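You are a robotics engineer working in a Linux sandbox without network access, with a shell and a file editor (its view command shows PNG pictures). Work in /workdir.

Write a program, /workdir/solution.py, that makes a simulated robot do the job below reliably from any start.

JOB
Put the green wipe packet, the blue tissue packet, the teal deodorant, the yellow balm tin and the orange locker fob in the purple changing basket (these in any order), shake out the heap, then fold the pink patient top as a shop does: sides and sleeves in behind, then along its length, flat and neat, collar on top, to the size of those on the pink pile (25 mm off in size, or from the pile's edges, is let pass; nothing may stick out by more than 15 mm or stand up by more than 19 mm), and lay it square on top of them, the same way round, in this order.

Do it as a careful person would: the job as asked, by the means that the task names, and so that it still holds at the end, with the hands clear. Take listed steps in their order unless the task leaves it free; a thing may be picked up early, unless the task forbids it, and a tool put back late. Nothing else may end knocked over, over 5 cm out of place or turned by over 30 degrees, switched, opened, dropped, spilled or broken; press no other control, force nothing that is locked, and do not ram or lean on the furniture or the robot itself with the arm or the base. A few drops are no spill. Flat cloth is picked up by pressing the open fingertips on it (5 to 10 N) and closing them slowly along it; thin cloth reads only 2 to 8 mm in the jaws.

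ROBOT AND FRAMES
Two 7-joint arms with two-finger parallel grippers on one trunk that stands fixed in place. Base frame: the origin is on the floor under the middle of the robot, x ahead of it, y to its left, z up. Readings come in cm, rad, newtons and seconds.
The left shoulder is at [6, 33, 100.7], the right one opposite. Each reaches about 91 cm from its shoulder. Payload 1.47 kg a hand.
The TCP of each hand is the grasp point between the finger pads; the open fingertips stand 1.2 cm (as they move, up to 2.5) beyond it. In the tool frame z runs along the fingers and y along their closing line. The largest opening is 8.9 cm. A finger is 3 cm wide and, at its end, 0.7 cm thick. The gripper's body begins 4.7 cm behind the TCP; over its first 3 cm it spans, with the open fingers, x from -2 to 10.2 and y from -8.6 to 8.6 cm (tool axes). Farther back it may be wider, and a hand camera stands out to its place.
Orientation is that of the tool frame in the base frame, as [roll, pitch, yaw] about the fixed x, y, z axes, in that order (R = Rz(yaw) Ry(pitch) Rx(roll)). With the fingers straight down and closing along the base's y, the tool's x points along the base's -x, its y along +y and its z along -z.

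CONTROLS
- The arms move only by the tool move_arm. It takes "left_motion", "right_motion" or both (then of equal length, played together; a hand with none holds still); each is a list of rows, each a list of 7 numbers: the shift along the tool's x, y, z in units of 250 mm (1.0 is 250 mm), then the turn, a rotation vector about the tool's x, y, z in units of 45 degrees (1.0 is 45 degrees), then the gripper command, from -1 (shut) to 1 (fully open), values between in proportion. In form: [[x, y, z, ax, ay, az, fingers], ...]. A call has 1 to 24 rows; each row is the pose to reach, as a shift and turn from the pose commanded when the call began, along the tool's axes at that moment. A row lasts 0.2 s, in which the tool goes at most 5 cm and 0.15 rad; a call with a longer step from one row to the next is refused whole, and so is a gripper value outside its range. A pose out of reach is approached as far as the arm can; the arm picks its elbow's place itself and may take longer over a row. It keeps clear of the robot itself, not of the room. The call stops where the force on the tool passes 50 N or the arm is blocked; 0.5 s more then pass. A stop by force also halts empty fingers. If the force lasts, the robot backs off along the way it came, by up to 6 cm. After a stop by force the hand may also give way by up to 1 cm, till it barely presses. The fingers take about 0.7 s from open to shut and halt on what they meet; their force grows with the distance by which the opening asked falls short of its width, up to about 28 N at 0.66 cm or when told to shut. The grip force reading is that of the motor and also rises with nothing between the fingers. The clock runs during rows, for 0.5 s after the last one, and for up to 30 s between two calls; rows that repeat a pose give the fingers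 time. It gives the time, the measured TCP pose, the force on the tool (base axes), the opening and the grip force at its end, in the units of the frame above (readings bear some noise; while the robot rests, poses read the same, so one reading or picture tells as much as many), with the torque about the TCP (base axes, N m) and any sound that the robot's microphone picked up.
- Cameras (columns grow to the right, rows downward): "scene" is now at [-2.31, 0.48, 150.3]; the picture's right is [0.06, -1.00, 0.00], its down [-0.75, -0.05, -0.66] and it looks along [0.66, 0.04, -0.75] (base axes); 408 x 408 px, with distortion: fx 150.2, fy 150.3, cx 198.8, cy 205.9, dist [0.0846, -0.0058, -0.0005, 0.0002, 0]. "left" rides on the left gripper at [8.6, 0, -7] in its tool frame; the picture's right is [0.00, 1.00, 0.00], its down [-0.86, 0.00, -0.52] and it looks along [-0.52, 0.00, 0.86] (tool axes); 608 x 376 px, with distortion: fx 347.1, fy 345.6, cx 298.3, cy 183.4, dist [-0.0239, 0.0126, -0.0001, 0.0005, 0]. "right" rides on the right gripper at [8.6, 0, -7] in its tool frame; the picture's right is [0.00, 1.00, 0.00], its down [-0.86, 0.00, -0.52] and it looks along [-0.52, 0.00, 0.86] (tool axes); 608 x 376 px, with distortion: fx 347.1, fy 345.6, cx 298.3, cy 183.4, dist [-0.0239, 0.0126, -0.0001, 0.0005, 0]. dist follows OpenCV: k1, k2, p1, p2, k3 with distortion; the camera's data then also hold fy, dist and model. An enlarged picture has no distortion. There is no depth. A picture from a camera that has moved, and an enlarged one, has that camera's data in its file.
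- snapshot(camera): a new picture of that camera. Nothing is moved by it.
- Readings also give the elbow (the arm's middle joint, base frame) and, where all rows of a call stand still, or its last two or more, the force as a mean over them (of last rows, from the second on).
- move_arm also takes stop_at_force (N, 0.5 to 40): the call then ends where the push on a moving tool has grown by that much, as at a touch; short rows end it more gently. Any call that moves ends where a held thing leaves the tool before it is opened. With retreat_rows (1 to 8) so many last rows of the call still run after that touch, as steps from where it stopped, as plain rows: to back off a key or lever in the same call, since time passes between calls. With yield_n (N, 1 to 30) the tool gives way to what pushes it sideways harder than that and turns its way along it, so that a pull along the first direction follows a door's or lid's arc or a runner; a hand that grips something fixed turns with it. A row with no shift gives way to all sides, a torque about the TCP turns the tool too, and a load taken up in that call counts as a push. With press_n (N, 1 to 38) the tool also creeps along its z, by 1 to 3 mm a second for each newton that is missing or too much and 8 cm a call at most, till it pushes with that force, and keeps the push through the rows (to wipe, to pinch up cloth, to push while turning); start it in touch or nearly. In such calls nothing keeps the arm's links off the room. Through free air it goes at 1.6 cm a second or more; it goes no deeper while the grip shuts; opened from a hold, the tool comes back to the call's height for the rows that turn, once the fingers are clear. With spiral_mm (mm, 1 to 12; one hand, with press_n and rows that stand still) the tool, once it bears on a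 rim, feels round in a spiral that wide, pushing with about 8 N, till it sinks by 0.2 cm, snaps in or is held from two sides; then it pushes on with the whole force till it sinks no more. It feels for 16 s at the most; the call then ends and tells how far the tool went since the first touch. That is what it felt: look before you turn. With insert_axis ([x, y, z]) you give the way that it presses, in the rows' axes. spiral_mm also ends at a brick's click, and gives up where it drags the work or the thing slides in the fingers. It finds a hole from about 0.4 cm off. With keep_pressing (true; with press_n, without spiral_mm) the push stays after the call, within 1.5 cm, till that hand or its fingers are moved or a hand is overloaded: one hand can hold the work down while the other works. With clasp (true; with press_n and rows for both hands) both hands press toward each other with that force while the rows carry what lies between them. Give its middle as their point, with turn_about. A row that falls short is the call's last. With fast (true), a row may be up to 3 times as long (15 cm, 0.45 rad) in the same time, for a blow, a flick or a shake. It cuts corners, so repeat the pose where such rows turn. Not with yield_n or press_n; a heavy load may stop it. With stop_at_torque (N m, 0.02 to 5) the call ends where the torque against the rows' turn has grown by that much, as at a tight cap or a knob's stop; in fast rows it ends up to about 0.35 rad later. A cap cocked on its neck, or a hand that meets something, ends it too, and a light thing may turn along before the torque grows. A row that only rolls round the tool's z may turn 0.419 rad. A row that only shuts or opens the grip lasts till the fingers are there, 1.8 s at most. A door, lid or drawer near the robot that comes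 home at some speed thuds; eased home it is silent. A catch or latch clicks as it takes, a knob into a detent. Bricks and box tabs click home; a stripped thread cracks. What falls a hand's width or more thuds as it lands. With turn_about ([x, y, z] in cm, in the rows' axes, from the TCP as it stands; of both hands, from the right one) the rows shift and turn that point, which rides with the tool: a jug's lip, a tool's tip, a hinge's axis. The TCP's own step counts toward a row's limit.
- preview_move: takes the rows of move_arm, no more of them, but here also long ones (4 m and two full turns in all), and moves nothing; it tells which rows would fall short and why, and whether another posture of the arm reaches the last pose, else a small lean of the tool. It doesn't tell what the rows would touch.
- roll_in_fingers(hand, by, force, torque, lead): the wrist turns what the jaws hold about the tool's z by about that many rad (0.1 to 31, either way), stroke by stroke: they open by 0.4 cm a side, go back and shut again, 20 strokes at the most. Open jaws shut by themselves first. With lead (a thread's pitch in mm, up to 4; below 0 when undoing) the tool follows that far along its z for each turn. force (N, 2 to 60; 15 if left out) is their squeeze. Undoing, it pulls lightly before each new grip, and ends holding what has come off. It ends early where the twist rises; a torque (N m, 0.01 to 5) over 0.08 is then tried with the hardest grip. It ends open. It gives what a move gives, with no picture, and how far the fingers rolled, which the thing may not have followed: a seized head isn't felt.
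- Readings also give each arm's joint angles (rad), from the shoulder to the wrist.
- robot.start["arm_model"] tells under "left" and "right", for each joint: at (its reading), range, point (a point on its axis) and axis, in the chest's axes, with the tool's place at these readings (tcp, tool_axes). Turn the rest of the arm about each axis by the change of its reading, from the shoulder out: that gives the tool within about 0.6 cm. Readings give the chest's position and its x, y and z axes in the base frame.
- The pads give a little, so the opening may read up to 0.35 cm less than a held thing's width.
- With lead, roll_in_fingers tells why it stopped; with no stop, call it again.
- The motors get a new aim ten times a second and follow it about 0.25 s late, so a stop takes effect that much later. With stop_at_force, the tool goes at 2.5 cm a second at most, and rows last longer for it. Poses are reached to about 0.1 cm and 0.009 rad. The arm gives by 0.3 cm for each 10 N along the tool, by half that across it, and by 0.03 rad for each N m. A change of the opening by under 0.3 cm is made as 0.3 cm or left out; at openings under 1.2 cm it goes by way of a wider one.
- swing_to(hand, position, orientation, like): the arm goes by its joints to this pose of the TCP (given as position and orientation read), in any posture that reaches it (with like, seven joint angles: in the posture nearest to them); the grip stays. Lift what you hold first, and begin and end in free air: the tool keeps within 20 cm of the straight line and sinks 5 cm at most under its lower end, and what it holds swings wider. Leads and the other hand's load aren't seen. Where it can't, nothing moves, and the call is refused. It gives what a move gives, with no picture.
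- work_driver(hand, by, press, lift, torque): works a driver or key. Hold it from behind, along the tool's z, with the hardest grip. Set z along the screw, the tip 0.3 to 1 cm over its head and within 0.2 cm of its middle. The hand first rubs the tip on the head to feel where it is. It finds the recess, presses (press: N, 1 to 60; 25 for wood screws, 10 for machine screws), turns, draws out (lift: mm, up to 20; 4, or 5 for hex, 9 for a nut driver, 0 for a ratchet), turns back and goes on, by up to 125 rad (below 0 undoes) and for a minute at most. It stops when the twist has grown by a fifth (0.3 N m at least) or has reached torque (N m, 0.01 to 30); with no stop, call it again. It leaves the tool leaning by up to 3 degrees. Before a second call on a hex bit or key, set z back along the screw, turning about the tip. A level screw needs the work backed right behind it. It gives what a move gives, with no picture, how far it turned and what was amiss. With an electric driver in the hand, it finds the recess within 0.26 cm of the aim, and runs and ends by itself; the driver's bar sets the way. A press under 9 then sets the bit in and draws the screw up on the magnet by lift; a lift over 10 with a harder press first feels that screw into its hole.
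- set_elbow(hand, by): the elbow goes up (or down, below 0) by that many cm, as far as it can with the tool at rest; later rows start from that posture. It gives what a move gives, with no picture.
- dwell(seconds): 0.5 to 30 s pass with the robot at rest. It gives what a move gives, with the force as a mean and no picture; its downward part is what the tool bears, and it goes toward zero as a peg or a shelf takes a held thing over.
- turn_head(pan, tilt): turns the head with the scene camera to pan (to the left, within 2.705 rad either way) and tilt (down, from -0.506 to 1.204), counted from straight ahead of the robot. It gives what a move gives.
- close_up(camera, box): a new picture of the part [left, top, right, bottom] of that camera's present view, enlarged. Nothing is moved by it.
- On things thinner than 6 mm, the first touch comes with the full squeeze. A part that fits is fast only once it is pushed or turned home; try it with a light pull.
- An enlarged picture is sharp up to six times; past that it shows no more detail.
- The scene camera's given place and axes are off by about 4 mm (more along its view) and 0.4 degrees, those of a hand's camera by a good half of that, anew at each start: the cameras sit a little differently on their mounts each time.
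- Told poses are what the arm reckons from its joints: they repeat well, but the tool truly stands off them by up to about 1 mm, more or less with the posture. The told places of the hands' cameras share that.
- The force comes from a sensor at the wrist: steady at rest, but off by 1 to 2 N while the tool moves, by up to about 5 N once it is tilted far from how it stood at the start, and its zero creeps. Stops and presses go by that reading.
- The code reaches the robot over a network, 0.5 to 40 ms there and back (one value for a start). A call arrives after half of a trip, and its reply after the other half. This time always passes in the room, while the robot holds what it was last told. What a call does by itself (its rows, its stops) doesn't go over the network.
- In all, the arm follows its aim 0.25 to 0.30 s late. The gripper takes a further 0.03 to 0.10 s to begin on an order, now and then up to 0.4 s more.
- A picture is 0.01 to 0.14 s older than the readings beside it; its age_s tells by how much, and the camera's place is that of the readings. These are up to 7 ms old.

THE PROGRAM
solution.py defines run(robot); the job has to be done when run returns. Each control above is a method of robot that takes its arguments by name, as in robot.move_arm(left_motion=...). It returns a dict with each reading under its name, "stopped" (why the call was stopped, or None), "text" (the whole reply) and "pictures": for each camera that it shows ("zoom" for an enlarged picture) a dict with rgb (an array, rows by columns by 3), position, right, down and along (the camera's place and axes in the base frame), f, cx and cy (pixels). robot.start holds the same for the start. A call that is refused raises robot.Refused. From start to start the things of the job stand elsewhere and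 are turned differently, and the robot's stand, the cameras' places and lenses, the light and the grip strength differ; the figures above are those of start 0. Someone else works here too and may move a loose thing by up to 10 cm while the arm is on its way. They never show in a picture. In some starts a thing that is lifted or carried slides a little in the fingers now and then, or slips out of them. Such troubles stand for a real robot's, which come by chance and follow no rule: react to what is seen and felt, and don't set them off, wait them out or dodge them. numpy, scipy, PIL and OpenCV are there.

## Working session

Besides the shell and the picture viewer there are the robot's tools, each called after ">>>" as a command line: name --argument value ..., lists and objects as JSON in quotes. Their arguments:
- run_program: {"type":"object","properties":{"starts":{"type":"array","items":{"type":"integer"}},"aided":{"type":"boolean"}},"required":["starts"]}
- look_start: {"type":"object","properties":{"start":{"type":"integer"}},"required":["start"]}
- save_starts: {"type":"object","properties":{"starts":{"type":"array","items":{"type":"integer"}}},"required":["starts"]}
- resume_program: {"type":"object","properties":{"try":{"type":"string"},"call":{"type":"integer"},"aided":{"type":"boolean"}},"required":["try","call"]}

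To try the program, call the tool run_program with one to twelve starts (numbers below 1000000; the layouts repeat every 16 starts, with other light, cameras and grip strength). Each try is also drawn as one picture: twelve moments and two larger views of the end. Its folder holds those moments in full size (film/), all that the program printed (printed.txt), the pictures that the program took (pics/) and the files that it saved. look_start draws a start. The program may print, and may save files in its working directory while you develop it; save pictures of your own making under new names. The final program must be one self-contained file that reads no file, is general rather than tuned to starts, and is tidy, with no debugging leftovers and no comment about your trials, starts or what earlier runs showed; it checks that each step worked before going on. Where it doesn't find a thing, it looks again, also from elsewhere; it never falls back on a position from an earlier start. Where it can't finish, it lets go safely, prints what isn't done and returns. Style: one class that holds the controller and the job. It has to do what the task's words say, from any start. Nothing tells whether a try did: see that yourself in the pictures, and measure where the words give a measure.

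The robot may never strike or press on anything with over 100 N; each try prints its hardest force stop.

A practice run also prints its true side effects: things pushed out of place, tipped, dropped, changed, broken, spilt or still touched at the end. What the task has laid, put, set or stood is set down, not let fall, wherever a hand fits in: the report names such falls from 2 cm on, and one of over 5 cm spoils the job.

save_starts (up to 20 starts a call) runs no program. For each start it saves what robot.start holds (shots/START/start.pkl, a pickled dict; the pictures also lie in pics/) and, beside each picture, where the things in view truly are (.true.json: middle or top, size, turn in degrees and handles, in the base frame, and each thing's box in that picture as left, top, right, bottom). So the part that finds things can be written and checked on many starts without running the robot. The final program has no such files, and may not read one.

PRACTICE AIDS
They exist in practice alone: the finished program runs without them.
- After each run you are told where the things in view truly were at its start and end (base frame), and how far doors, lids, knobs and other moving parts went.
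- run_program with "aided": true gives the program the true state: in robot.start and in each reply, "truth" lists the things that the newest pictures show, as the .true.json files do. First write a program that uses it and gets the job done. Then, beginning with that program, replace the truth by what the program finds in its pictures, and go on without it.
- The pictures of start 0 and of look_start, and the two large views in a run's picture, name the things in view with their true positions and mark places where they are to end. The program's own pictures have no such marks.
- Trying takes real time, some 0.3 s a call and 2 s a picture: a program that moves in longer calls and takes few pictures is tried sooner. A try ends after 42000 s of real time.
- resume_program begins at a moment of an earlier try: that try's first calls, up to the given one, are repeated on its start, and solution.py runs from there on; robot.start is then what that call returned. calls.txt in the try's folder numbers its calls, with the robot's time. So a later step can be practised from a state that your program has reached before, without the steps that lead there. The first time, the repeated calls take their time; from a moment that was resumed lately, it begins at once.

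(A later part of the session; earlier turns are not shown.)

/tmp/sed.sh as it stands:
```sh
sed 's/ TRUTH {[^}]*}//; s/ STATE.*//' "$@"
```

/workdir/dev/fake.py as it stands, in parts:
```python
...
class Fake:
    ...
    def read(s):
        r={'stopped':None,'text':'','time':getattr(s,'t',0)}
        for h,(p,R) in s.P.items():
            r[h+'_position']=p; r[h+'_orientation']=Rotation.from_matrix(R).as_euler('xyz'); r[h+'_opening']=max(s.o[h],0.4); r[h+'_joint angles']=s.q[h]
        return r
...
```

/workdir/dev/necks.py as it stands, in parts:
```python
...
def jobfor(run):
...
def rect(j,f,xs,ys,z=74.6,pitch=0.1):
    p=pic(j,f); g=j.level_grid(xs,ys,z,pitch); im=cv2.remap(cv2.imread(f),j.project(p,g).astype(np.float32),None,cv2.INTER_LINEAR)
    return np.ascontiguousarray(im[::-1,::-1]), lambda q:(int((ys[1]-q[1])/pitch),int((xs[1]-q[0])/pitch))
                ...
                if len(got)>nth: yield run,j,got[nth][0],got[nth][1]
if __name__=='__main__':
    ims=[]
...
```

```bash
cd /workdir/dev; cat off.py; cat idx.py; cat all.py; cat top.py; cat stereo.py
```

```text
import sys, importlib.util, subprocess, json, glob, os, re, ast, pickle
sys.path.insert(0,'/workdir/dev')
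from util import *
np.set_printoptions(precision=2,suppress=True,linewidth=220)
parts=''.join(open(f).read() for f in sorted(glob.glob('/workdir/src/p*.py'))).replace('#CONSTANTS\n', open('/workdir/src/constants.txt').read())
exec(compile(parts,'job','exec'))
def job():
    j=Job.__new__(Job); j.table_tint={}; j.head_error=np.eye(3); return j
def pic(j,f):
    cam='left' if 'left' in f else 'right' if 'right' in f else 'scene'
    return j.develop(loadpic(f),cam)
def layout(s):
    T={}
    for f in glob.glob(f'/workdir/shots/{s%16}/pics/*.true.json'):
        for t in json.load(open(f))['things']: T.setdefault(t['name'],t)
    return T
import re, glob, os, sys, ast, numpy as np
def index(run):
    """list of dicts for every log line; picture calls get 'file'"""
    files = sorted(f for f in glob.glob(run + '/pics/*.png') if not os.path.basename(f).startswith('000'))
    out = []; k = len(files) - len(re.findall(r'^#\d+ \d+s (?:snapshot|close_up)', open(run + '/log.txt').read(), re.M)); k = max(k, 0)
    for l in open(run + '/log.txt'):
        l = l.rstrip('\n'); d = dict(line=l)
        m = re.match(r'#(\d+) (\d+)s (\w+)', l)
        if m:
            d.update(n=int(m[1]), real=int(m[2]), call=m[3])
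            t = re.search(r"TRUTH (\{.*?\})", l)
            if t: d['truth'] = ast.literal_eval(t[1])
            for h in 'lr':
                p = re.search(r'\| %s \[(.*?)\] F \[(.*?)\] o ([\d.]+)' % h, l)
                if p: d[h] = np.array(p[1].split(), float); d[h + 'F'] = np.array(p[2].split(), float); d[h + 'o'] = float(p[3])
            t = re.search(r' t ([\d.]+) late', l)
            if t: d['t'] = float(t[1])
            if m[3] in ('snapshot', 'close_up') and k < len(files): d['file'] = files[k]; k += 1
        out.append(d)
    return out
def before(idx, prefix):
    res = []; last = None
    for d in idx:
        if 'file' in d: last = d
        if d['line'].startswith(prefix): res.append((last, d['line']))
    return res
def montage(items, out, cols, H):
    import cv2
    ims = []
    for f, label in items:
        im = cv2.imread(f); im = cv2.resize(im, (int(im.shape[1] * H / im.shape[0]), H), interpolation=cv2.INTER_AREA)
        cv2.putText(im, label, (3, 13), 0, 0.42, (0, 255, 255), 1); ims.append(im)
    rows = [np.hstack(ims[i:i + cols]) for i in range(0, len(ims), cols)]
    W = max(r.shape[1] for r in rows)
    cv2.imwrite(out, np.vstack([np.pad(r, ((0, 0), (0, W - r.shape[1]), (0, 0))) for r in rows]))
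import sys; sys.path.insert(0,'/workdir/dev')
from idx import *
run=glob.glob(f'/workdir/runs/{sys.argv[1]}*')[0]; a,b=(int(v) for v in sys.argv[4:6]) if len(sys.argv)>4 else (0,9999)
items=[(d['file'],'#%d'%d['n']) for d in index(run) if 'file' in d and a<=d['n']<=b]
montage(items,'/tmp/m.png',int(sys.argv[2]),int(sys.argv[3])); print(len(items))
# usage: top.py RUN... : last right-hand pictures rectified in the pile's frame
import sys; ARGS=sys.argv[1:]; __name__='x'
exec(open('/workdir/dev/necks.py').read())
ims=[]
for a in ARGS:
  for RUN in sorted(glob.glob(f'/workdir/runs/{a}*')):
    idx=index(RUN); S=state(idx); j=job(); j.table_tint={'right':0,'left':0,'scene':0}
    if not S: continue
    c,ang=np.array(S['pile'][0]),S['pile'][1]
    for d in idx:
        if 'file' in d and '_right' in d['file'] and d['n']>12 and 'truth' in d and abs(d['truth']['neck'][1]-c[1])<12 and d['truth']['neck'][0]>c[0]+5 and d['truth']['neck'][2]>76:
            p=pic(j,d['file']); g=j.level_grid((-25,25),(-21,21),79.2,0.1); g=np.dstack([g[...,:2]@j.turned(ang).T+c,g[...,2]])
            im=np.ascontiguousarray(cv2.remap(cv2.imread(d['file']),j.project(p,g).astype(np.float32),None,cv2.INTER_LINEAR)[::-1,::-1])
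            px=lambda q:(int((21-q[1])*10),int((25-q[0])*10))
            for m,col in((0,(0,255,0)),(2.5,(0,255,255))): cv2.rectangle(im,px((18.3+m,14+m)),px((-18.3-m,-14-m)),col,1)
            T=d['truth']; loc=lambda q:(np.array(q[:2])-c)@j.turned(ang)
            for q in T['own_corners'][:2]: cv2.circle(im,px(loc(q)),3,(255,0,0),-1)
            for q in T['own_corners'][2:]: cv2.circle(im,px(loc(q)),3,(255,255,0),-1)
            for q in T['corners']: cv2.circle(im,px(loc(q)),3,(0,0,255),-1)
            cv2.putText(im,f"{os.path.basename(RUN)} #{d['n']} top {T['top_z']}",(3,13),0,0.5,(0,0,0),1); ims.append(im)
            print(os.path.basename(RUN),d['n'],'top',T['top_z'],'corners',[loc(q).round(1).tolist()+[q[2]] for q in T['corners']],'neck',loc(T['neck']))
n=min(4,len(ims))
while len(ims)%n: ims.append(ims[0]*0)
cv2.imwrite('/tmp/t.png',np.vstack([np.hstack(ims[i:i+n]) for i in range(0,len(ims),n)]))
# usage: stereo.py RUN... : height maps from the last pairs of right-hand pictures
import sys; ARGS=sys.argv[1:]; __name__='x'
exec(open('/workdir/dev/necks.py').read())
def heights(j,files,c,ang,pitch=0.15):
    g0=j.level_grid((-24,24),(-20,20),0,pitch); xy=g0[...,:2]@j.turned(ang).T+c; P=[pic(j,f) for f in files]
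    L=[np.log(cv2.GaussianBlur(cv2.imread(f).astype(np.float32).mean(2),(0,0),0.7)+4) for f in files]; L=[np.clip(l-cv2.GaussianBlur(l,(0,0),4),-.08,.08) for l in L]
    zs=np.arange(74,85,0.15); sc=[]
    for z in zs:
        g=np.dstack([xy,np.full(xy.shape[:2],z)]); a,b=[cv2.remap(l,j.project(p,g).astype(np.float32),None,cv2.INTER_LINEAR) for l,p in zip(L,P)]
        B=lambda v:cv2.GaussianBlur(v,(0,0),4.5); sc.append(B(a*b)/np.sqrt(B(a*a)*B(b*b)+1e-12))
    sc=np.array(sc); H=zs[sc.argmax(0)]; g=np.dstack([xy,H])
    ims=[cv2.remap(cv2.imread(f),j.project(p,g).astype(np.float32),None,cv2.INTER_LINEAR) for f,p in zip(files,P)]
    pink=np.all([im[...,2].astype(int)>im[...,1].astype(int)+25 for im in ims],0)&(sc.max(0)>0.45)
    return g0,H,pink,ims[0]
if True:
  out=[]
  for a in ARGS:
   for RUN in sorted(glob.glob(f'/workdir/runs/{a}*')):
    idx=index(RUN); S=state(idx); j=job(); j.table_tint={'right':0,'left':0,'scene':0}
    for i,d in enumerate(idx):
        if d['line'].startswith('== views'):
            ds=[e for e in idx[i:] if 'file' in e and '_right' in e['file']][:2]
            g0,H,pink,im=heights(j,[e['file'] for e in ds],np.array(S['pile'][0]),S['pile'][1])
            v=cv2.applyColorMap(np.clip((H-78.3)/4.5*255,0,255).astype(np.uint8),cv2.COLORMAP_JET); v[~pink]=im[~pink]//2
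            v=cv2.resize(np.ascontiguousarray(v[::-1,::-1]),None,fx=1.5,fy=1.5); px=lambda q:(int((20-q[1])*10),int((24-q[0])*10))
            cv2.rectangle(v,px((18.6,14.3)),px((-18.6,-14.3)),(255,255,255),1)
            h=H[pink]-78.3; msg=f"{os.path.basename(RUN)} med {np.median(h):.1f} p90 {np.percentile(h,90):.1f} p99 {np.percentile(h,99):.1f} top {ds[0].get('truth',{}).get('top_z',0)-78.3:.1f}"
            cv2.putText(v,msg,(3,13),0,0.42,(255,255,255),1); print(msg); out.append(v)
  n=min(4,len(out))
  while len(out)%n: out.append(out[0]*0)
  cv2.imwrite('/tmp/t.png',np.vstack([np.hstack(out[i:i+n]) for i in range(0,len(out),n)]))
```

```bash
cd /workdir/dev; cat > nv.py <<'E'
exec(open('/workdir/dev/necks.py').read().split("if __name__")[0])
ims=[]
for s in sys.argv[2:]:
    run='/workdir/runs/%s_start%s'%(sys.argv[1],s)
    j,idx=jobfor(run); last=None; truth=None
    for d in idx:
        if 'file' in d: last=d
        truth=d.get('truth',truth)
        if d['line'].startswith('neck'):
            m=re.match(r'neck \(array\(\[(.*?),(.*?)\]\), np.float64\((.*?)\), np.float64\((.*?)\)\) front (.*)',d['line']); n=[float(v) for v in m.groups()]
            im,px=rect(j,last['file'],(n[0]-27,n[0]+18),(n[1]-30,n[1]+22),pitch=0.11)
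            cv2.circle(im,px(n),4,(0,255,0),1); cv2.circle(im,px(truth['neck']),3,(0,0,255),-1)
            for c in truth['own_corners']: cv2.circle(im,px(c),3,(255,0,0),-1)
            h=np.array(truth['own_corners'])[:,:2]; dn=np.array(truth['neck'][:2])-h[:2].mean(0); v=h[0]-h[1]
            cv2.putText(im,f"{s} #{last['n']} {'front' if dn[0]*v[1]-dn[1]*v[0]>0 else 'back'} mis {n[3]:.2f} fr {n[4]:.2f}",(3,13),0,0.5,(0,255,255),1); ims.append(im[:405,:470])
while len(ims)%4: ims.append(ims[0]*0)
cv2.imwrite('/tmp/m.png',np.vstack([np.hstack(ims[i:i+4]) for i in range(0,len(ims),4)]))
E
python3 nv.py 027 401 408 409 411 415 410
```

```text
(no output)
```

View /tmp/m.png

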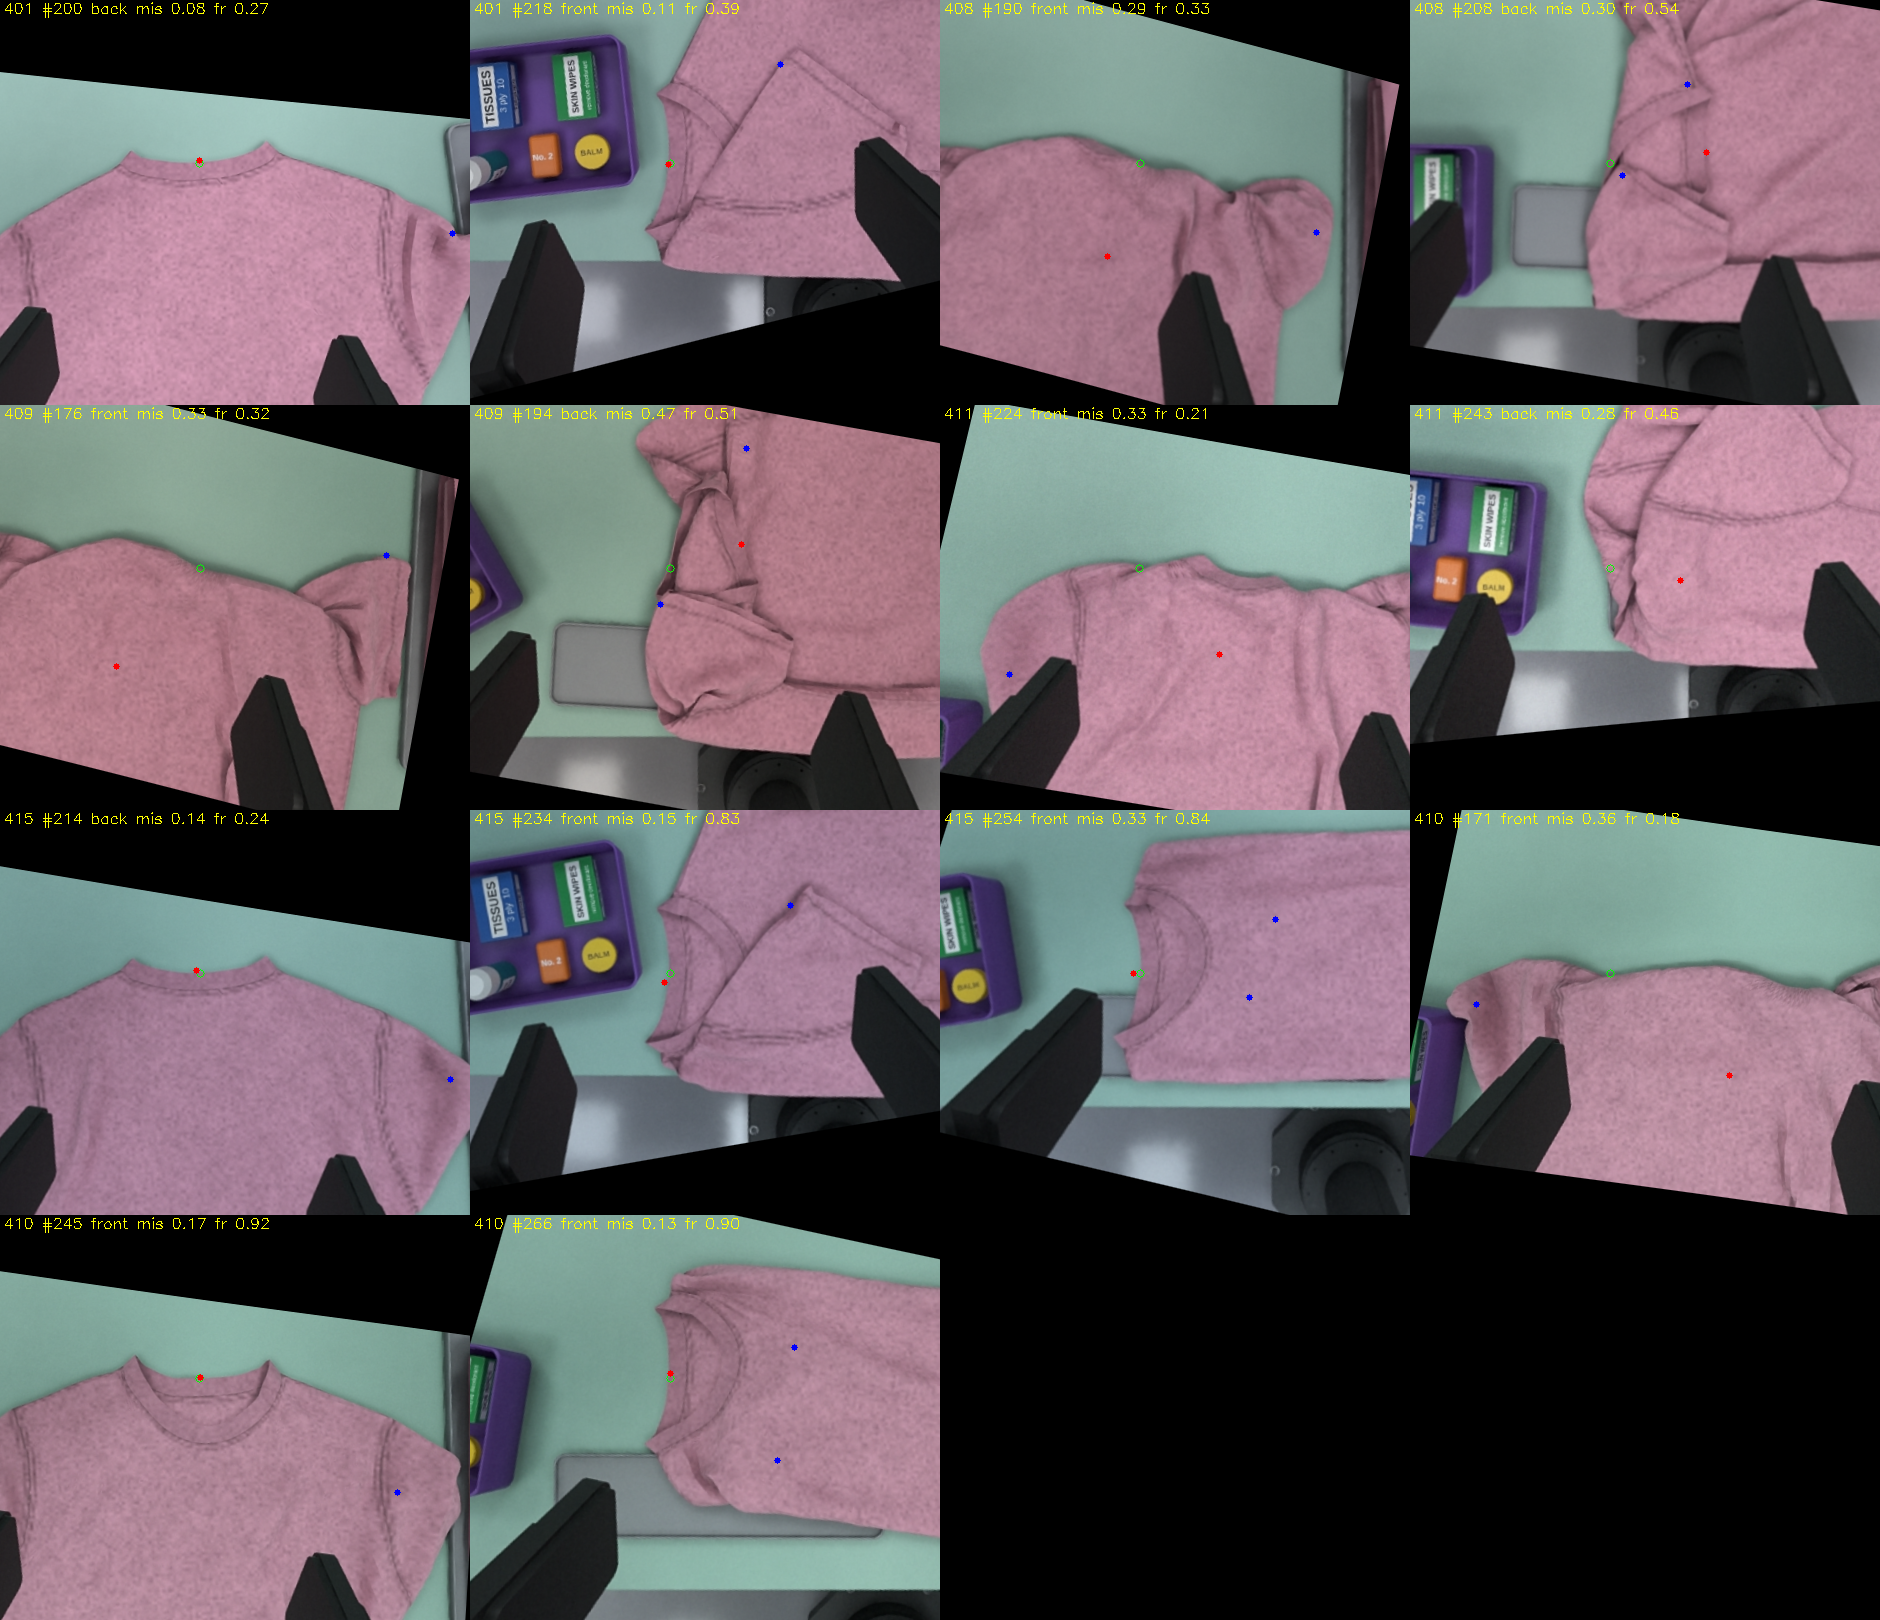

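```bash
cd /workdir; for r in runs/020_start* runs/026_start* runs/027_start*; do sh /tmp/sed.sh $r/log.txt | grep -E '^(== lay_out|laid|neck|hold -)' | grep -B2 -A1 '^laid' | grep -v '==' | sed 's/np.float64//g' | cut -c1-120 | tr '\n' ' ' | sed "s|^|$r |; s/$/\n/"; done | cut -c1-420
```

```text
runs/020_start212 laid out 108.19799999999977 1633.76 [(24.92), (31.88), (29.96), (31.92), (32.52), (33.12), (9.52)] 
runs/020_start213 laid out 109.9999999999998 2547.2000000000003 [(34.28), (41.56), (42.44), (47.68), (56.800000000000004), (53.36), (31.0) neck (array([86.3, 18.3]), (0.10471975511965978), (0.3811654095143231)) front 0.8847603 hem [47.8 -5.1] 
runs/020_start214 laid out 110.3999999999998 2531.04 [(38.36), (42.96), (43.04), (48.08), (51.36), (53.56), (25.92)] neck (array([82.8,  2.9]), (-0.15707963267948966), (0.39254404786999164)) front 0.17115477 hem [49.  -9.6] 
runs/020_start215 laid out 105.99999999999982 1919.52 [(33.32), (34.6), (36.92), (37.2), (38.44), (38.6), (0.56)] 
runs/020_start216 laid out 107.19999999999982 2384.0 [(35.52), (42.28), (43.52), (49.08), (57.04), (51.4), (3.48)] neck (array([84.6, 22.1]), (0.2617993877991494), (0.3541933774064387)) front 0.14133438 hem [47.4 -8.8] 
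runs/020_start218 laid out 109.9999999999998 2509.44 [(38.72), (44.32), (43.800000000000004), (44.96), (49.84), (55.52), (19.64)] neck (array([84.6, 31.4]), (0.20943951023931956), (0.4697724182671305)) front 0.13290568 hem [49.1 -0.1] 
runs/020_start219 laid out 107.92799999999968 2282.56 [(38.2), (42.08), (42.800000000000004), (41.52), (44.4), (54.6), (6.24)] neck (array([85.7, 27.2]), (0.2617993877991494), (0.49817318846265135)) front 0.10848252 hem [47.8 -5.1] 
runs/020_start220 laid out 108.79999999999981 2327.52 [(32.8), (41.28), (40.72), (42.76), (49.64), (53.120000000000005), (14.96)] neck (array([86.2, 26.6]), (0.20943951023931956), (0.4707244628783524)) front 0.116909996 hem [47.8 -2.9] 
runs/020_start221 laid out 102.79999999999983 2172.32 [(37.76), (42.96), (42.64), (44.88), (48.24), (42.92), (0.64)] laid out 102.79999999999983 2202.56 [(37.72), (42.76), (42.64), (46.480000000000004), (50.08), (43.800000000000004), (0. laid out 102.86799999999985 2213.92 [(37.6), (42.800000000000004), (42.64), (47.0), (49.96), (44.480000000000004), (0.0) laid out 107.9999999999998 2433.28 [(38.24), (42.68), (42.92)
runs/020_start222 laid out 110.3999999999998 1871.3600000000001 [(23.080000000000002), (29.96), (33.2), (35.52), (34.88), (44.08), (25.52) neck (array([86.9, 25. ]), (0.10471975511965978), (0.35675735484538573)) front 0.2363087 hem [48.   1.2] 
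runs/020_start223 laid out 110.3999999999998 2361.6 [(34.56), (41.480000000000004), (40.4), (42.800000000000004), (48.92), (50.24), (27.6) neck (array([84.8, 26.4]), (0.2617993877991494), (0.34833501519544685)) front 0.27453282 hem [48.  -2.9] 
runs/026_start301 hold - 39.7 0.73 47.0 59.0 laid out 109.9999999999998 2448.64 [(37.84), (44.32), (43.88), (43.4), (46.08), (53.52), (24.52)] neck (array([88.4, 13.3]), (0.03490658503988659), (0.19786575360988817)) front 0.91439897 
runs/026_start304 hold - 40.8 0.87 49.5 56.5 laid out 107.59999999999981 2494.7200000000003 [(38.68), (45.0), (46.4), (48.04), (53.36), (54.160000000000004), (7.92)] neck (array([84.7, 14.5]), (0.06981317007977318), (0.2017955594759768)) front 0.9115674 
runs/026_start306 hold - 38.8 0.76 47.0 58.0 laid out 108.3999999999998 2459.04 [(36.72), (43.88), (43.4), (44.800000000000004), (49.32), (60.76), (13.32)] neck (array([88. , 17.1]), (0.03490658503988659), (0.1042672835676361)) front 0.90961885 
runs/026_start307 hold - 40.8 0.85 48.5 61.5 laid out 101.99999999999983 2311.52 [(38.44), (45.160000000000004), (45.72), (46.92), (55.120000000000005), (49.48000000 neck (array([88. , 22.2]), (0.10471975511965978), (0.2662159915756271)) front 0.89252084 
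runs/026_start308 hold - 37.6 0.74 45.5 60.0 laid out 106.79999999999981 2362.08 [(34.88), (42.6), (43.04), (43.96), (48.0), (58.72), (8.32)] neck (array([89.1, 16. ]), (0.0), (0.22327278141751278)) front 0.27490684 
runs/026_start309 hold - 37.8 0.78 51.5 58.0 laid out 109.1999999999998 2520.64 [(35.72), (41.6), (43.76), (49.32), (54.92), (56.120000000000005), (18.64)] neck (array([86.2, 13.8]), (0.0), (0.13585377546813474)) front 0.91373146 
runs/027_start400 hold - 37.9 0.72 47.0 53.0 laid out 109.9999999999998 2388.32 [(35.52), (41.56), (42.28), (43.6), (47.92), (51.52), (28.32)] neck (array([86.7, 11.1]), (0.03490658503988659), (0.11302024325801531)) front 0.91260916 
runs/027_start401 hold - 39.9 0.85 50.0 56.0 laid out 109.1999999999998 2496.32 [(37.44), (43.88), (41.32), (44.76), (48.32), (59.56), (22.28)] neck (array([86.4, 26.3]), (0.06981317007977318), (0.0793042434789598)) front 0.2741503 
runs/027_start402 hold - 38.2 0.81 51.5 56.0 laid out 109.5999999999998 2524.32 [(36.32), (43.44), (44.56), (45.480000000000004), (51.6), (58.0), (24.92)] neck (array([84.9, 16.7]), (-0.03490658503988659), (0.0941497366648547)) front 0.90972704 
runs/027_start408 hold - 40.8 0.81 49.5 61.0 laid out 103.99999999999983 2286.2400000000002 [(38.28), (45.160000000000004), (46.4), (44.72), (51.480000000000004), (4 neck (array([77. ,  7.4]), (-0.3141592653589793), (0.28901193613390685)) front 0.33162737 
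runs/027_start409 hold - 40.5 0.85 50.5 62.0 laid out 101.99999999999983 2224.0 [(38.12), (44.72), (46.6), (45.76), (52.160000000000004), (45.12), (0.0)] neck (array([76.4,  8.1]), (-0.3141592653589793), (0.3284745482300972)) front 0.31746906 
runs/027_start410 hold - 40.7 0.8 51.0 61.5 laid out 101.59999999999982 2278.08 [(38.44), (45.2), (43.36), (46.32), (52.800000000000004), (49.08), (0.4)] neck (array([78.2, 35.6]), (-0.06981317007977318), (0.35881218508380386)) front 0.17788444 -- hold - 38.3 0.85 48.0 55.0 laid out 109.63399999999945 2492.0 [(36.480000000000004), (43.56), (42.480000000000004), (47.32), (52.4), (54.2), (19.32 neck (array([85.4, 20.8]
runs/027_start411 hold - 39.6 0.79 48.0 60.0 laid out 104.79999999999981 2285.6 [(37.36), (44.52), (42.84), (43.160000000000004), (46.28), (55.68), (1.96)] neck (array([81. , 30.8]), (0.03490658503988659), (0.3299586021296688)) front 0.21383291 
runs/027_start415 hold - 38.7 0.94 48.5 53.0 laid out 111.5999999999998 2656.0 [(36.4), (43.480000000000004), (44.96), (48.76), (53.2), (59.32), (34.92)] neck (array([86.5, 20.9]), (0.0), (0.1379338997486433)) front 0.237577 
```

```bash
cd /workdir; for s in 408 409 410 402; do echo $s; sh /tmp/sed.sh runs/027_start$s/log.txt | grep -A5 '^== lay_out' | cut -c1-330; done; diff dev/src026/p3.py src/p3.py | head -80; diff dev/src026/constants.txt src/constants.txt
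```

```text
408
== lay_out after call 176 t 286.6
#177 6547s move_arm t 287.8 late 0.1 | l [ 62.2  29.9 138.4] F [ 0.3 -0.3 -0.6] o 0.44 j [-0.  -0.2  0.1  1.6  0.   0.6 -0. ] | r [ 62.3 -11.2 138.3] F [ 0.6  1.1 -0.5] o 0.22 j [ 0.2 -0.1  0.1  1.5  0.   0.7 -0. ] 
#178 6642s move_arm t 291.4 late 0.5 | l [62.7 30.2 85.4] F [ 0.  -1.4 -0.1] o 0.44 j [-0.   0.3  0.1  2.  -0.1  0.6  0. ] | r [ 62.8 -11.3  85.1] F [ 0.   2.  -0.9] o 0.18 j [ 0.3  0.5  0.1  1.8 -0.1  0.7  0. ] 
#179 6679s move_arm t 292.8 late 0.1 | l [52.8 26.3 81.6] F [ 0.4 -1.4  0.3] o 0.44 j [ 0.   0.1  0.1  2.5 -0.1  0.1  0.1] | r [ 52.9 -15.3  81.5] F [0.8 1.2 0.2] o 0.18 j [ 0.3  0.2  0.1  2.4 -0.1  0.2  0.1] 
#180 6681s close_up
laid out 103.99999999999983 2286.2400000000002 [np.float64(38.28), np.float64(45.160000000000004), np.float64(46.4), np.float64(44.72), np.float64(51.480000000000004), np.float64(48.92), np.float64(0.0)]
409
== lay_out after call 162 t 267.5
#163 5378s move_arm t 268.6 late 0.0 | l [ 62.1  31.  138.4] F [-2.1 -2.  -2.5] o 0.49 j [-0.  -0.2  0.1  1.7  0.   0.6 -0. ] | r [ 62.1  -9.7 138.3] F [ 0.5  1.4 -0.1] o 0.38 j [ 0.3 -0.1  0.1  1.5 -0.   0.7  0. ] 
#164 5457s move_arm t 271.9 late 0.2 | l [62.7 31.2 85.4] F [-0.5 -3.5 -0.1] o 0.49 j [-0.   0.3  0.1  2.  -0.1  0.6  0. ] | r [ 62.9 -10.1  85.7] F [-0.5  2.7  1.1] o 0.38 j [ 0.3  0.5  0.1  1.8 -0.1  0.7  0.1] 
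#165 5494s move_arm t 273.3 late 0.1 | l [52.6 26.6 81.2] F [-0.4 -2.3 -0.6] o 0.49 j [ 0.   0.1  0.1  2.5 -0.1  0.1  0.1] | r [ 52.8 -14.8  81.5] F [0.6 2.8 0.5] o 0.38 j [ 0.3  0.2  0.1  2.4 -0.1  0.2  0.1] 
#166 5495s close_up
laid out 101.99999999999983 2224.0 [np.float64(38.12), np.float64(44.72), np.float64(46.6), np.float64(45.76), np.float64(52.160000000000004), np.float64(45.12), np.float64(0.0)]
410
== lay_out after call 157 t 260.3
#158 4616s move_arm t 261.5 late 0.1 | l [ 62.2  39.4 138.4] F [-2.1  0.1 -2. ] o 0.51 j [-0.5 -0.2  0.3  1.6  0.2  0.7 -0.1] | r [ 62.4  -1.6 138.2] F [-0.2  1.6 -1.2] o 0.27 j [ 0.4  0.1  0.1  1.3 -0.   0.7  0. ] 
#159 4689s move_arm t 264.9 late 0.3 | l [62.8 39.4 85.4] F [-0.3 -1.7 -0.5] o 0.51 j [-0.5  0.4  0.4  2.  -0.3  0.7  0.2] | r [62.9 -2.  85.3] F [0.  1.1 0. ] o 0.27 j [ 0.4  0.6  0.1  1.6 -0.   0.8  0. ] 
#160 4723s move_arm t 266.3 late 0.1 | l [52.7 35.6 81.5] F [-0.7 -1.9 -0.8] o 0.51 j [-0.5  0.1  0.4  2.5 -0.3  0.1  0.2] | r [52.9 -5.9 81.3] F [ 0.   2.6 -0.1] o 0.27 j [ 0.4  0.3  0.1  2.3 -0.1  0.2  0. ] 
#161 4724s close_up
laid out 101.59999999999982 2278.08 [np.float64(38.44), np.float64(45.2), np.float64(43.36), np.float64(46.32), np.float64(52.800000000000004), np.float64(49.08), np.float64(0.4)]
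--
== lay_out after call 231 t 427.4
#232 8924s move_arm t 428.6 late 0.1 | l [ 62.1  38.5 138.4] F [-1.8  0.2 -2.1] o 0.43 j [-0.2 -0.2  0.1  1.6  0.   0.7 -0. ] | r [ 62.4  -0.2 138.5] F [ 0.   1.4 -1.5] o 0.47 j [ 0.2  0.1  0.3  1.3 -0.1  0.7  0. ] 
#233 8992s move_arm t 432.1 late 0.4 | l [62.6 38.6 85.2] F [ 0.  -2.3 -1. ] o 0.43 j [-0.2  0.4  0.1  2.  -0.1  0.6  0. ] | r [62.7 -0.8 85.1] F [-0.6  2.7 -2.2] o 0.47 j [ 0.3  0.6  0.3  1.6 -0.3  0.8  0.1] 
#234 9019s move_arm t 433.5 late 0.1 | l [52.7 33.6 81.5] F [-0.7 -1.8 -0.4] o 0.43 j [-0.1  0.1  0.1  2.5 -0.1  0.1  0. ] | r [52.9 -5.9 81.6] F [ 0.1  2.7 -0.7] o 0.47 j [ 0.2  0.3  0.3  2.3 -0.3  0.2  0.2] 
#235 9020s close_up
laid out 109.63399999999945 2492.0 [np.float64(36.480000000000004), np.float64(43.56), np.float64(42.480000000000004), np.float64(47.32), np.float64(52.4), np.float64(54.2), np.float64(19.32)]
402
== lay_out after call 161 t 268.0
#162 5439s move_arm t 269.2 late 0.1 | l [ 62.   34.6 138.4] F [ 0.1 -0.4 -0.3] o 0.73 j [-0.3 -0.3  0.3  1.7  0.1  0.7 -0.1] | r [ 62.1  -3.8 138.2] F [ 2.3  0.9 -2.5] o 0.66 j [ 0.4  0.   0.1  1.4 -0.   0.7  0. ] 
#163 5539s move_arm t 273.0 late 0.7 | l [62.7 34.9 85.3] F [ 0.  -2.5  0.1] o 0.73 j [-0.4  0.4  0.4  2.  -0.2  0.7  0.2] | r [62.6 -4.3 85. ] F [ 1.   3.4 -0.5] o 0.66 j [ 0.4  0.6  0.1  1.7 -0.1  0.8  0. ] 
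#164 5590s move_arm t 274.4 late 0.1 | l [52.7 29.9 81.4] F [ 0.2 -2.   0.1] o 0.73 j [-0.4  0.1  0.4  2.5 -0.3  0.1  0.2] | r [52.8 -9.4 81.2] F [ 1.4  3.  -1.2] o 0.66 j [ 0.4  0.3  0.1  2.3 -0.1  0.2  0.1] 
#165 5591s close_up
laid out 109.5999999999998 2524.32 [np.float64(36.32), np.float64(43.44), np.float64(44.56), np.float64(45.480000000000004), np.float64(51.6), np.float64(58.0), np.float64(24.92)]
127c127
<         self.go(self.at(hand, start, limit=63), self.at(hand, start + 28 * self.way(heading) - 17 * UP, limit=63), step=3.5)
---
>         self.go(self.at(hand, start, limit=63), self.at(hand, start + 21 * self.way(heading) - 18 * UP, limit=63), step=3.5)
166,184c166,184
<     def trail(self, tip, depth, goal):
<         """Legs that lower the hanging top so that its part at y = tip lies stretched toward the robot at y = goal."""
<         span, y, z = self.place("left")[1] - self.place("right")[1], goal + self.middle()[1] - tip, TABLE + depth + 3
<         return self.apart(span - 1.5, 66, y, z), self.apart(span - 4, 84, y, max(z - 17, 89))
< 
<     def take_other_sleeve(self, ys, depths):
<         """If the top hangs by a sleeve and a corner of the hem, moves that hand to the other sleeve; tells if it did."""
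<         offsets = ys - self.middle()[1]
<         steps = (depths[:-8] - depths[8:]) * np.sign(offsets[4:-4]) * (abs(offsets[4:-4]) < self.span() / 2 - 4)
<         print('notch', self.span(), steps.max())  #D
<         if self.span() < 53 or steps.max() < 15:
<             return False
<         side = -np.sign(offsets[steps.argmax() + 4])  # the notch beside the hanging sleeve faces the hem
<         best = np.argmax((depths - 0.8 * side * offsets) * (depths > 20))
<         keeper, mover = ("left", "right") if side > 0 else ("right", "left")
<         goal = np.array([70, self.tray_edge(70) + 18])
<         y = goal[1] + side * max(abs(self.tip(keeper)[1] - ys[best]) - 6, 24)
<         self.go(*self.trail(ys[best], depths[best], goal[1]),
<                 {**self.at(keeper, (84, y, 90), least=30), **self.at(mover, (86, y - side * (self.span() - 16), 86), least=30)}, step=3.5)
---
>     def take_sleeve(self, ys, depths):
>         """Moves the hand beside which a sleeve hangs to the tip of that sleeve; tells which hand that was, if any."""
>         offsets, span = ys - self.middle()[1], self.span()
>         steps = (depths[:-8] - depths[8:]) * np.sign(offsets[4:-4])  # the sleeve makes a step in the outline
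>         print('notch', span, steps.max())  #D
>         if span < 53 or steps.max() < 11:
>             return None
>         side = np.sign(offsets[steps.argmax() + 4])
>         mover, keeper = ("left", "right") if side > 0 else ("right", "left")
>         best = np.argmax((depths + 0.8 * side * offsets) * (depths > 15))
>         goal = np.array([70, self.tray_edge(70) + 24 + 0.35 * offsets[best]])
>         beyond = max(span / 2 - side * offsets[best], 0)
>         tilt = min(3 * (depths.max() - depths[best]), 32)  # keeps the rest of the top up while the sleeve comes down
>         y, z, gap = goal[1] + side * beyond, TABLE + depths[best] + 3, span - tilt / 3 - 4
>         low, inward = max(z - 17, 89), y - 0.55 * side * beyond
>         paths = {mover: ((66, y, z), (84, y, low), (87, inward, 82)),
>                  keeper: ((66 + tilt / 3, y - side * gap, z + tilt), (84, y - side * gap, low + tilt / 2),
>                           (84, inward - side * (span - 16), 90))}
>         self.go(*[{hand: self.at(hand, path[leg], least=30)[hand] for hand, path in paths.items()} for leg in range(3)], step=3.5)
188,189c188,189
<         self.pinch_tips(4, **{mover: (180, goal, 11)})
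<         return True
---
>         self.pinch_tips(4, **{mover: (180 - 25 * side, goal, 11)})
>         return mover
193,195c193,195
<         y = self.tray_edge(70) + 27
<         low = ys[depths > depths.max() - 9].mean()
<         self.go(*self.trail(low, depths.max(), y), self.apart(min(self.span() - 4, 44), 85, y, 86), step=3.5)
---
>         y, z = self.tray_edge(70) + 27, TABLE + depths.max() + 3
>         span, above = self.place("left")[1] - self.place("right")[1], y + self.middle()[1] - ys[depths > depths.max() - 9].mean()
>         self.go(self.apart(span - 1.5, 66, above, z), self.apart(span - 4, 84, above, z - 17), self.apart(44, 85, y, 86), step=3.5)
213,220c213,217
<             hand = OTHER[hand]
<             if loose and length > 58:
<                 ys, depths = self.hold_up(min(length - 12, 56))
<                 if self.take_other_sleeve(ys, depths):
<                     ys, depths = self.hold_up(44)
<                 if self.hangs_open(depths, 40, 0.9) and self.span() > 53:
<                     ys, depths = self.hold_up(self.flip(ys, depths))
<                     if self.hangs_open(depths, 50, 0.62) and 32 < self.span() < 48:
---
>             hand, span = OTHER[hand], min(length - 12, 56)
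>             for moves in range(4 if loose and length > 58 else 0):
>                 outline = self.hold_up(span)
>                 if self.hangs_open(outline[1], 40, 0.9) and self.span() > 53:
>                     if self.hangs_open(self.hold_up(self.flip(*outline))[1], 50, 0.62) and 32 < self.span() < 48:
222c219,223
<                 hand = "left" if ys[depths > depths.max() - 10].mean() > self.middle()[1] else "right"
---
>                     break
>                 mover = moves < 3 and self.take_sleeve(*outline)
>                 if not mover:
>                     break
```

```bash
cd /workdir/dev; cat chain.py; cat optfling2.py; cat kin.py | head -60; cat dry.py; cat fake.py | head -80
```

```text
import numpy as np
def hand_traj(start, path, dt, tail=1.2, tau=0.06):
    # batch: path (B,n,2) -> (T,B,2); linear between rows, two first-order lags
    P=np.concatenate([start[:,None],path],1); n=path.shape[1]; T=int((n*0.2+tail)/dt)
    t=np.arange(T)*dt/0.2; i=np.minimum(t.astype(int),n-1); f=np.clip(t-i,0,1)[:,None,None]
    U=P[:,i].transpose(1,0,2)*(1-f)+P[:,i+1].transpose(1,0,2)*f
    a=U[0].copy(); b=a.copy(); out=np.empty_like(U)
    for k in range(T):
        a+=(U[k]-a)*dt/tau; b+=(a-b)*dt/tau; out[k]=b
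    return out
def sim(start, path, L=50, N=17, drag=0.022, lin=0.0, mu=0.5, ground=74.0, bend=0.0, dt=0.002, frames=False, mass=None):
    start=np.asarray(start,float); path=np.asarray(path,float); B=len(path)
    H=hand_traj(start,path,dt); l=L/N
    X=start[:,None]+np.stack([np.zeros(N+1),-np.arange(N+1)*l],-1)[None]; V=np.zeros_like(X)
    w=np.ones(N+1) if mass is None else 1/np.interp(np.arange(N+1)/N,*mass); w[0]=0; F=[]
    drag=np.reshape(drag,(-1,1,1)); lin=np.reshape(lin,(-1,1,1))
    for k in range(len(H)):
        t=np.gradient(X,axis=1); t/=np.linalg.norm(t,axis=2,keepdims=True)+1e-9; nrm=t[...,::-1]*[-1,1]
        vn=(V*nrm).sum(2,keepdims=True)
        V-=nrm*vn*np.minimum(drag*np.abs(vn)*dt,1)+V*lin*dt; V[...,1]-=981*dt
        if bend:
            c=(X[:,2:]-2*X[:,1:-1]+X[:,:-2])*bend*981/l**4*dt
            V[:,2:]-=c; V[:,:-2]-=c; V[:,1:-1]+=2*c
        Y=X+V*dt; Y[:,0]=H[k]
        for _ in range(4):
            for o in (0,1):
                a=Y[:,o:-1:2]; b=Y[:,o+1::2]; d=b-a; n=np.linalg.norm(d,axis=2,keepdims=True)+1e-9
                wa=w[o:-1:2][None,:,None]; wb=w[o+1::2][None,:,None]; c=d*(1-l/n)/(wa+wb); a+=c*wa; b-=c*wb
        g=ground(Y[...,0]) if callable(ground) else ground
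        pen=np.maximum(g-Y[...,1],0); pen[:,0]=0; Y[...,1]+=pen
        dx=Y[...,0]-X[...,0]; Y[...,0]-=np.sign(dx)*np.minimum(np.abs(dx),mu*pen)
        V=(Y-X)/dt; X=Y
        if frames and k%int(0.1/dt)==0: F.append(X.copy())
    return (X,np.array(F)) if frames else X
if __name__=='__main__':
    np.set_printoptions(precision=0,suppress=True,linewidth=200)
    path=[(74, 139), (84, 133), (86, 122), (85, 108), (80, 95), (72, 86), (65, 82)]
    dr=[0,0.011,0.022,0.044,0.09,0,0,0]; li=[0,0,0,0,0,0.5,1,2]
    X=sim([(66,140)]*8,[path]*8,L=48,drag=dr,lin=li,bend=8)
    for d,l,x in zip(dr,li,X): print(d,l,x[:,0].max().round(1),x[-1,0].round(1))
import sys; sys.path.insert(0,'dev')
from chain import *
np.set_printoptions(precision=0,suppress=True,linewidth=200)
n=int(sys.argv[1]); xmin=float(sys.argv[2]); step=float(sys.argv[3])
start=np.array([62,142.]); end=np.array([62,86.])
def xmax(z): return np.interp(z,[80,100,120,140,150,160],[87,88,86,79,73,65])
def fix(P):
    P=P.copy(); prev=np.tile(start,(len(P),1))
    for i in range(n):
        P[:,i,1]=np.clip(P[:,i,1],84,150); P[:,i,0]=np.clip(P[:,i,0],xmin,xmax(P[:,i,1]))
        d=P[:,i]-prev; m=np.linalg.norm(d,axis=1,keepdims=True); P[:,i]=prev+d*np.minimum(1,step/(m+1e-9)); prev=P[:,i]
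    return P
key=np.array([[62,142],[50,142],[46,142],[50,142],[63,141],[76,138],[82,130],[85,120],[86,108],[80,98],[71,91],[62,86]],float)
mu=np.stack([np.interp(np.linspace(0,len(key)-1,n+1)[1:],np.arange(len(key)),key[:,k]) for k in (0,1)],1)
sd=np.ones_like(mu)*6; rng=np.random.default_rng(0)
for it in range(20):
    B=120; P=fix(mu+sd*rng.standard_normal((B,n,2))); P[0]=fix(mu[None])[0]
    tips=[]
    for L in (62,45):
        X=sim(np.tile(start,(2*B,1)),np.concatenate([P,P]),L=L,N=14,drag=[0.015]*B+[0.028]*B,bend=8,dt=0.003)
        tips.append(X[:,-1,0].reshape(2,B))
    tip=np.concatenate(tips); sc=np.minimum(tip,np.array([122,122,108,108])[:,None]).mean(0)-1.0*np.linalg.norm(P[:,-1]-end,axis=1)-0.04*np.abs(np.diff(P,2,axis=1)).sum((1,2))
    o=np.argsort(-sc)[:15]; mu=P[o].mean(0); sd=0.6*sd+0.4*(P[o].std(0)+0.3)
    if it%6==0 or it==19: print(it,sc[o[0]].round(1),tip[:,o[0]],tip[:,0])
print(start,fix(mu[None])[0].round().astype(int).tolist())
import numpy as np, pickle
from scipy.spatial.transform import Rotation as Rot
S=pickle.load(open('/workdir/shots/0/start.pkl','rb'))
class Arm:
    def __init__(s,h):
        m=S['arm_model'][h]; s.at=np.array(m['at']); s.rng=np.array(m['range']); s.P=np.array(m['point'])+[0,0,100.7]; s.A=np.array(m['axis']); s.A/=np.linalg.norm(s.A,axis=1)[:,None]
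        s.t=np.array(m['tcp'])+[0,0,100.7]; s.R=np.array(m['tool_axes']).T
    def fk(s,q):
        R=np.eye(3); t=np.zeros(3); P=[];A=[]
        for i in range(7):
            P.append(R@s.P[i]+t); A.append(R@s.A[i])
            Ri=Rot.from_rotvec(s.A[i]*(q[i]-s.at[i])).as_matrix()
            t=t+R@(s.P[i]-Ri@s.P[i]); R=R@Ri
        return R@s.t+t, R@s.R, np.array(P), np.array(A)
    def ik(s,p,R,q,it=150):
        q=np.array(q,float)
        for _ in range(it):
            t,Rt,P,A=s.fk(q); e=np.r_[p-t, 25*Rot.from_matrix(R@Rt.T).as_rotvec()]
            if np.linalg.norm(e)<0.02: break
            J=np.vstack([np.cross(A,t-P).T,25*A.T]); d=J.T@np.linalg.solve(J@J.T+2*np.eye(6),e)
            q=np.clip(q+d*min(1,0.3/np.abs(d).max()),s.rng[:,0],s.rng[:,1])
        return q,np.linalg.norm(e)
def tool(az,lean,spin=0):
    # leaning outward along azimuth az, camera on the upper side
    R0=np.diag([1.0,-1.0,-1.0])
    return (Rot.from_euler('z',az)*Rot.from_euler('y',-lean)).as_matrix()@R0@Rot.from_euler('z',spin).as_matrix()
if __name__=='__main__':
    a=Arm('right')
    for z in (75,80,100,120,140,160):
        out=[]
        for lean in (0,15,30,45,60,75,90,110,130):
            q=np.array([0,0.2,0,1.2,0,1.0,0]); best=None
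            for r in np.arange(40,95,0.5):
                q2,e=a.ik(np.array([6+r,-33,z]),tool(0,np.radians(lean)),q)
                if e<0.1: best=r; q=q2
            out.append(best)
        print(z,out)
class Dry(Job):
    """perception faked"""
    face = True; taut = 60
    def zoom(s, p): np.reshape(p, (-1, 3)); return None
    def look_at_cloth(s, hand, spot, height=102):
        way = np.radians(s.bearing(hand, spot))
        s.go(s.at(hand, (spot[0] - 5 * np.cos(way), spot[1] - 5 * np.sin(way), height), WIDE, least=27))
        return None, s.spread((spot[0] - 22, spot[0] + 22), (spot[1] - 30, spot[1] + 30), None, 0.2)
    def cloth(s, picture, grid):
        x, y, z = np.moveaxis(grid, 2, 0)
        if np.ptp(z) > 1: return z > z.max() - np.interp(y - s.middle()[1], *s.profile, left=0, right=0) if s.both else z > z.max() - 66
        import inspect; who = [f.function for f in inspect.stack(0)[1:6]]; e = s.tray_edge(60); c = max(s.tray_edge(56), s.tray_edge(76)) + 7
        boxes = dict(flip=((68, 90), (s.tray_edge(70) + 4.5, s.tray_edge(70) + 49.5)), take_sleeve=((68, 90), (e + 10, e + 38)), hand_over=((68, 90), (e + 8, e + 25)), take_heap=((70, 90), (2, 22)),
                     lay_out=((52, 110), (e - 4, e + 44)), take_side=((50.5, 110), (e - 4, e + 44)), turn_over=((50, 90), (e - 10, e + 50)),
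                     fold_sides=((51.5, 81), (e, c + 36.3)), find_crease=((s.strip, s.strip + 26.8), (e, c + 36.3)))
        (a, b), (c, d) = boxes[[w for w in who if w in boxes][0]]
        return (x > a) & (x < b) & (y > c) & (y < d)
    def hanging(s, *hands):
        s.both = len(hands) == 2; return Job.hanging(s, *hands)
    def find_neck(s, spots, guess, heading): return np.array(guess, float) + (1, 0), np.radians(heading), 0.1
    def neckline(s, *a): 
        f = s.face; s.face = True; return 0.9 if f else 0.2
    def force(s, hand): return np.array([0, -SIDE[hand] * max(s.span() - s.taut, 0) * 1.2, 0])
    def opening(s, hand): return 0.4
    def holds(s, hand): return s.jaws[hand] == 0
    def script(s, mirror, strip=55.5):
        s.strip = strip; m = lambda y, d: (np.array(y)[::mirror] * mirror, np.array(d)[::mirror])
        N = m([-34, -5, 15, 17, 19, 34], [0, 38, 39, 36, 16, 0]); C = m([-31, -7, 31], [0, 30, 0]); D = m([-24, -8, 4, 10, 22], [25, 50, 62, 50, 40])
        S = m([-32, -23, -22, 22, 23, 32], [0, 10, 45, 45, 10, 0]); H = m([-22, 22], [58, 58])
        Y = m([-34, -8, 3, 10, 32, 33], [0, 33, 26, 33, 22, 0])
        holds = iter([(N, 69), (S, 62), (H, 39)] if s.face and mirror > 0 else [(C, 62), (Y, 66), (N, 69), (S, 62), (H, 39)])
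        base = s.hold_up
        def hold_up(span):
            s.profile, s.taut = next(holds); return base(span)
        s.hold_up = hold_up
        lay = s.lay_out
        def lay_out(): lay(); s.taut = 58
        s.lay_out = lay_out; s.fold_top(); s.take_from_pile(); s.hang('right'); s.clear_hands()
# dry run of the cloth stages against a robot that only keeps poses; checks row limits and reach
exec(open('/workdir/dev/off.py').read()); exec(open('/workdir/dev/dry.py').read())
from kin import Arm
class Fake:
    class Refused(Exception): pass
    def __init__(s):
        s.P={'left':(np.array([42,58,108.]),Job.tool(35,20)),'right':(np.array([42,-52,108.]),Job.tool(-28,20))}; s.o={'left':8.9,'right':8.9}; s.t=0; s.by={}
        s.arm={h:Arm(h) for h in s.P}; s.q={h:s.arm[h].ik(*s.P[h],[0,-.3,0,2.2,0,.8,0],500)[0] for h in s.P}; s.start=s.read()
    def read(s):
        r={'stopped':None,'text':'','time':getattr(s,'t',0)}
        for h,(p,R) in s.P.items():
            r[h+'_position']=p; r[h+'_orientation']=Rotation.from_matrix(R).as_euler('xyz'); r[h+'_opening']=max(s.o[h],0.4); r[h+'_joint angles']=s.q[h]
        return r
    def swing_to(s,hand,position,orientation,like):
        s.P[hand]=np.array(position),Rotation.from_euler('xyz',orientation).as_matrix(); s.q[hand]=s.arm[hand].ik(*s.P[hand],like,500)[0]; return s.read()
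    def set_elbow(s,hand,by): return s.read()
    def snapshot(s,camera): return None
    def move_arm(s,fast=False,**kw):
        import inspect; who=[f.function for f in inspect.stack(0)[1:7] if f.function not in('play','go')][:2]
        for h in s.P:
            rows=kw.get(h+'_motion')
            if rows is None: continue
            assert len(rows)<=24; p0,R0=s.P[h]; worst=0
            for row in rows:
                p=p0+R0@np.array(row[:3])*25; R=R0@Rotation.from_rotvec(np.array(row[3:6])*np.pi/4).as_matrix(); k=3 if fast else 1
                a,b=np.linalg.norm(p-s.P[h][0]),Rotation.from_matrix(s.P[h][1].T@R).magnitude()
                if a>5*k or b>0.15*k: print('REFUSED',who,h,a,b)
                s.P[h]=(p,R); s.o[h]=(row[6]+1)/2*8.9
                s.q[h],e=s.arm[h].ik(p,R,s.q[h],60)
                if e>worst: worst,wp,wq=e,p,s.q[h]
            if worst>0.3: print('  short',who,h,round(worst,1),wp,wq)
            n=len(rows)
        if fast and who[0]!='shake': print('fast',who,n)
        s.t+=n*0.2+0.5; s.by[who[0]]=round(s.by.get(who[0],0)+n*0.2+0.5,1); return s.read()
if __name__=='__main__':
    import builtins; P=builtins.print
    def print(*a):
        if a[0] in('REFUSED','  short','time','fast'): P(*a)
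    for pile,face,mirror in (((72,-30,-3),False,1),((74,-18,9),True,1),((74,-29,-10),True,-1),((75,-23,12),False,-1)):
        P(pile,face); r=Fake(); j=Dry(r); j.snapshot=lambda c:None; j.pile=(np.array(pile[:2]),np.radians(pile[2])); j.basket=(np.array([65,j.tray_edge(65)+66]),0); j.face=face; j.script(mirror); P('time',r.t,r.by)
```

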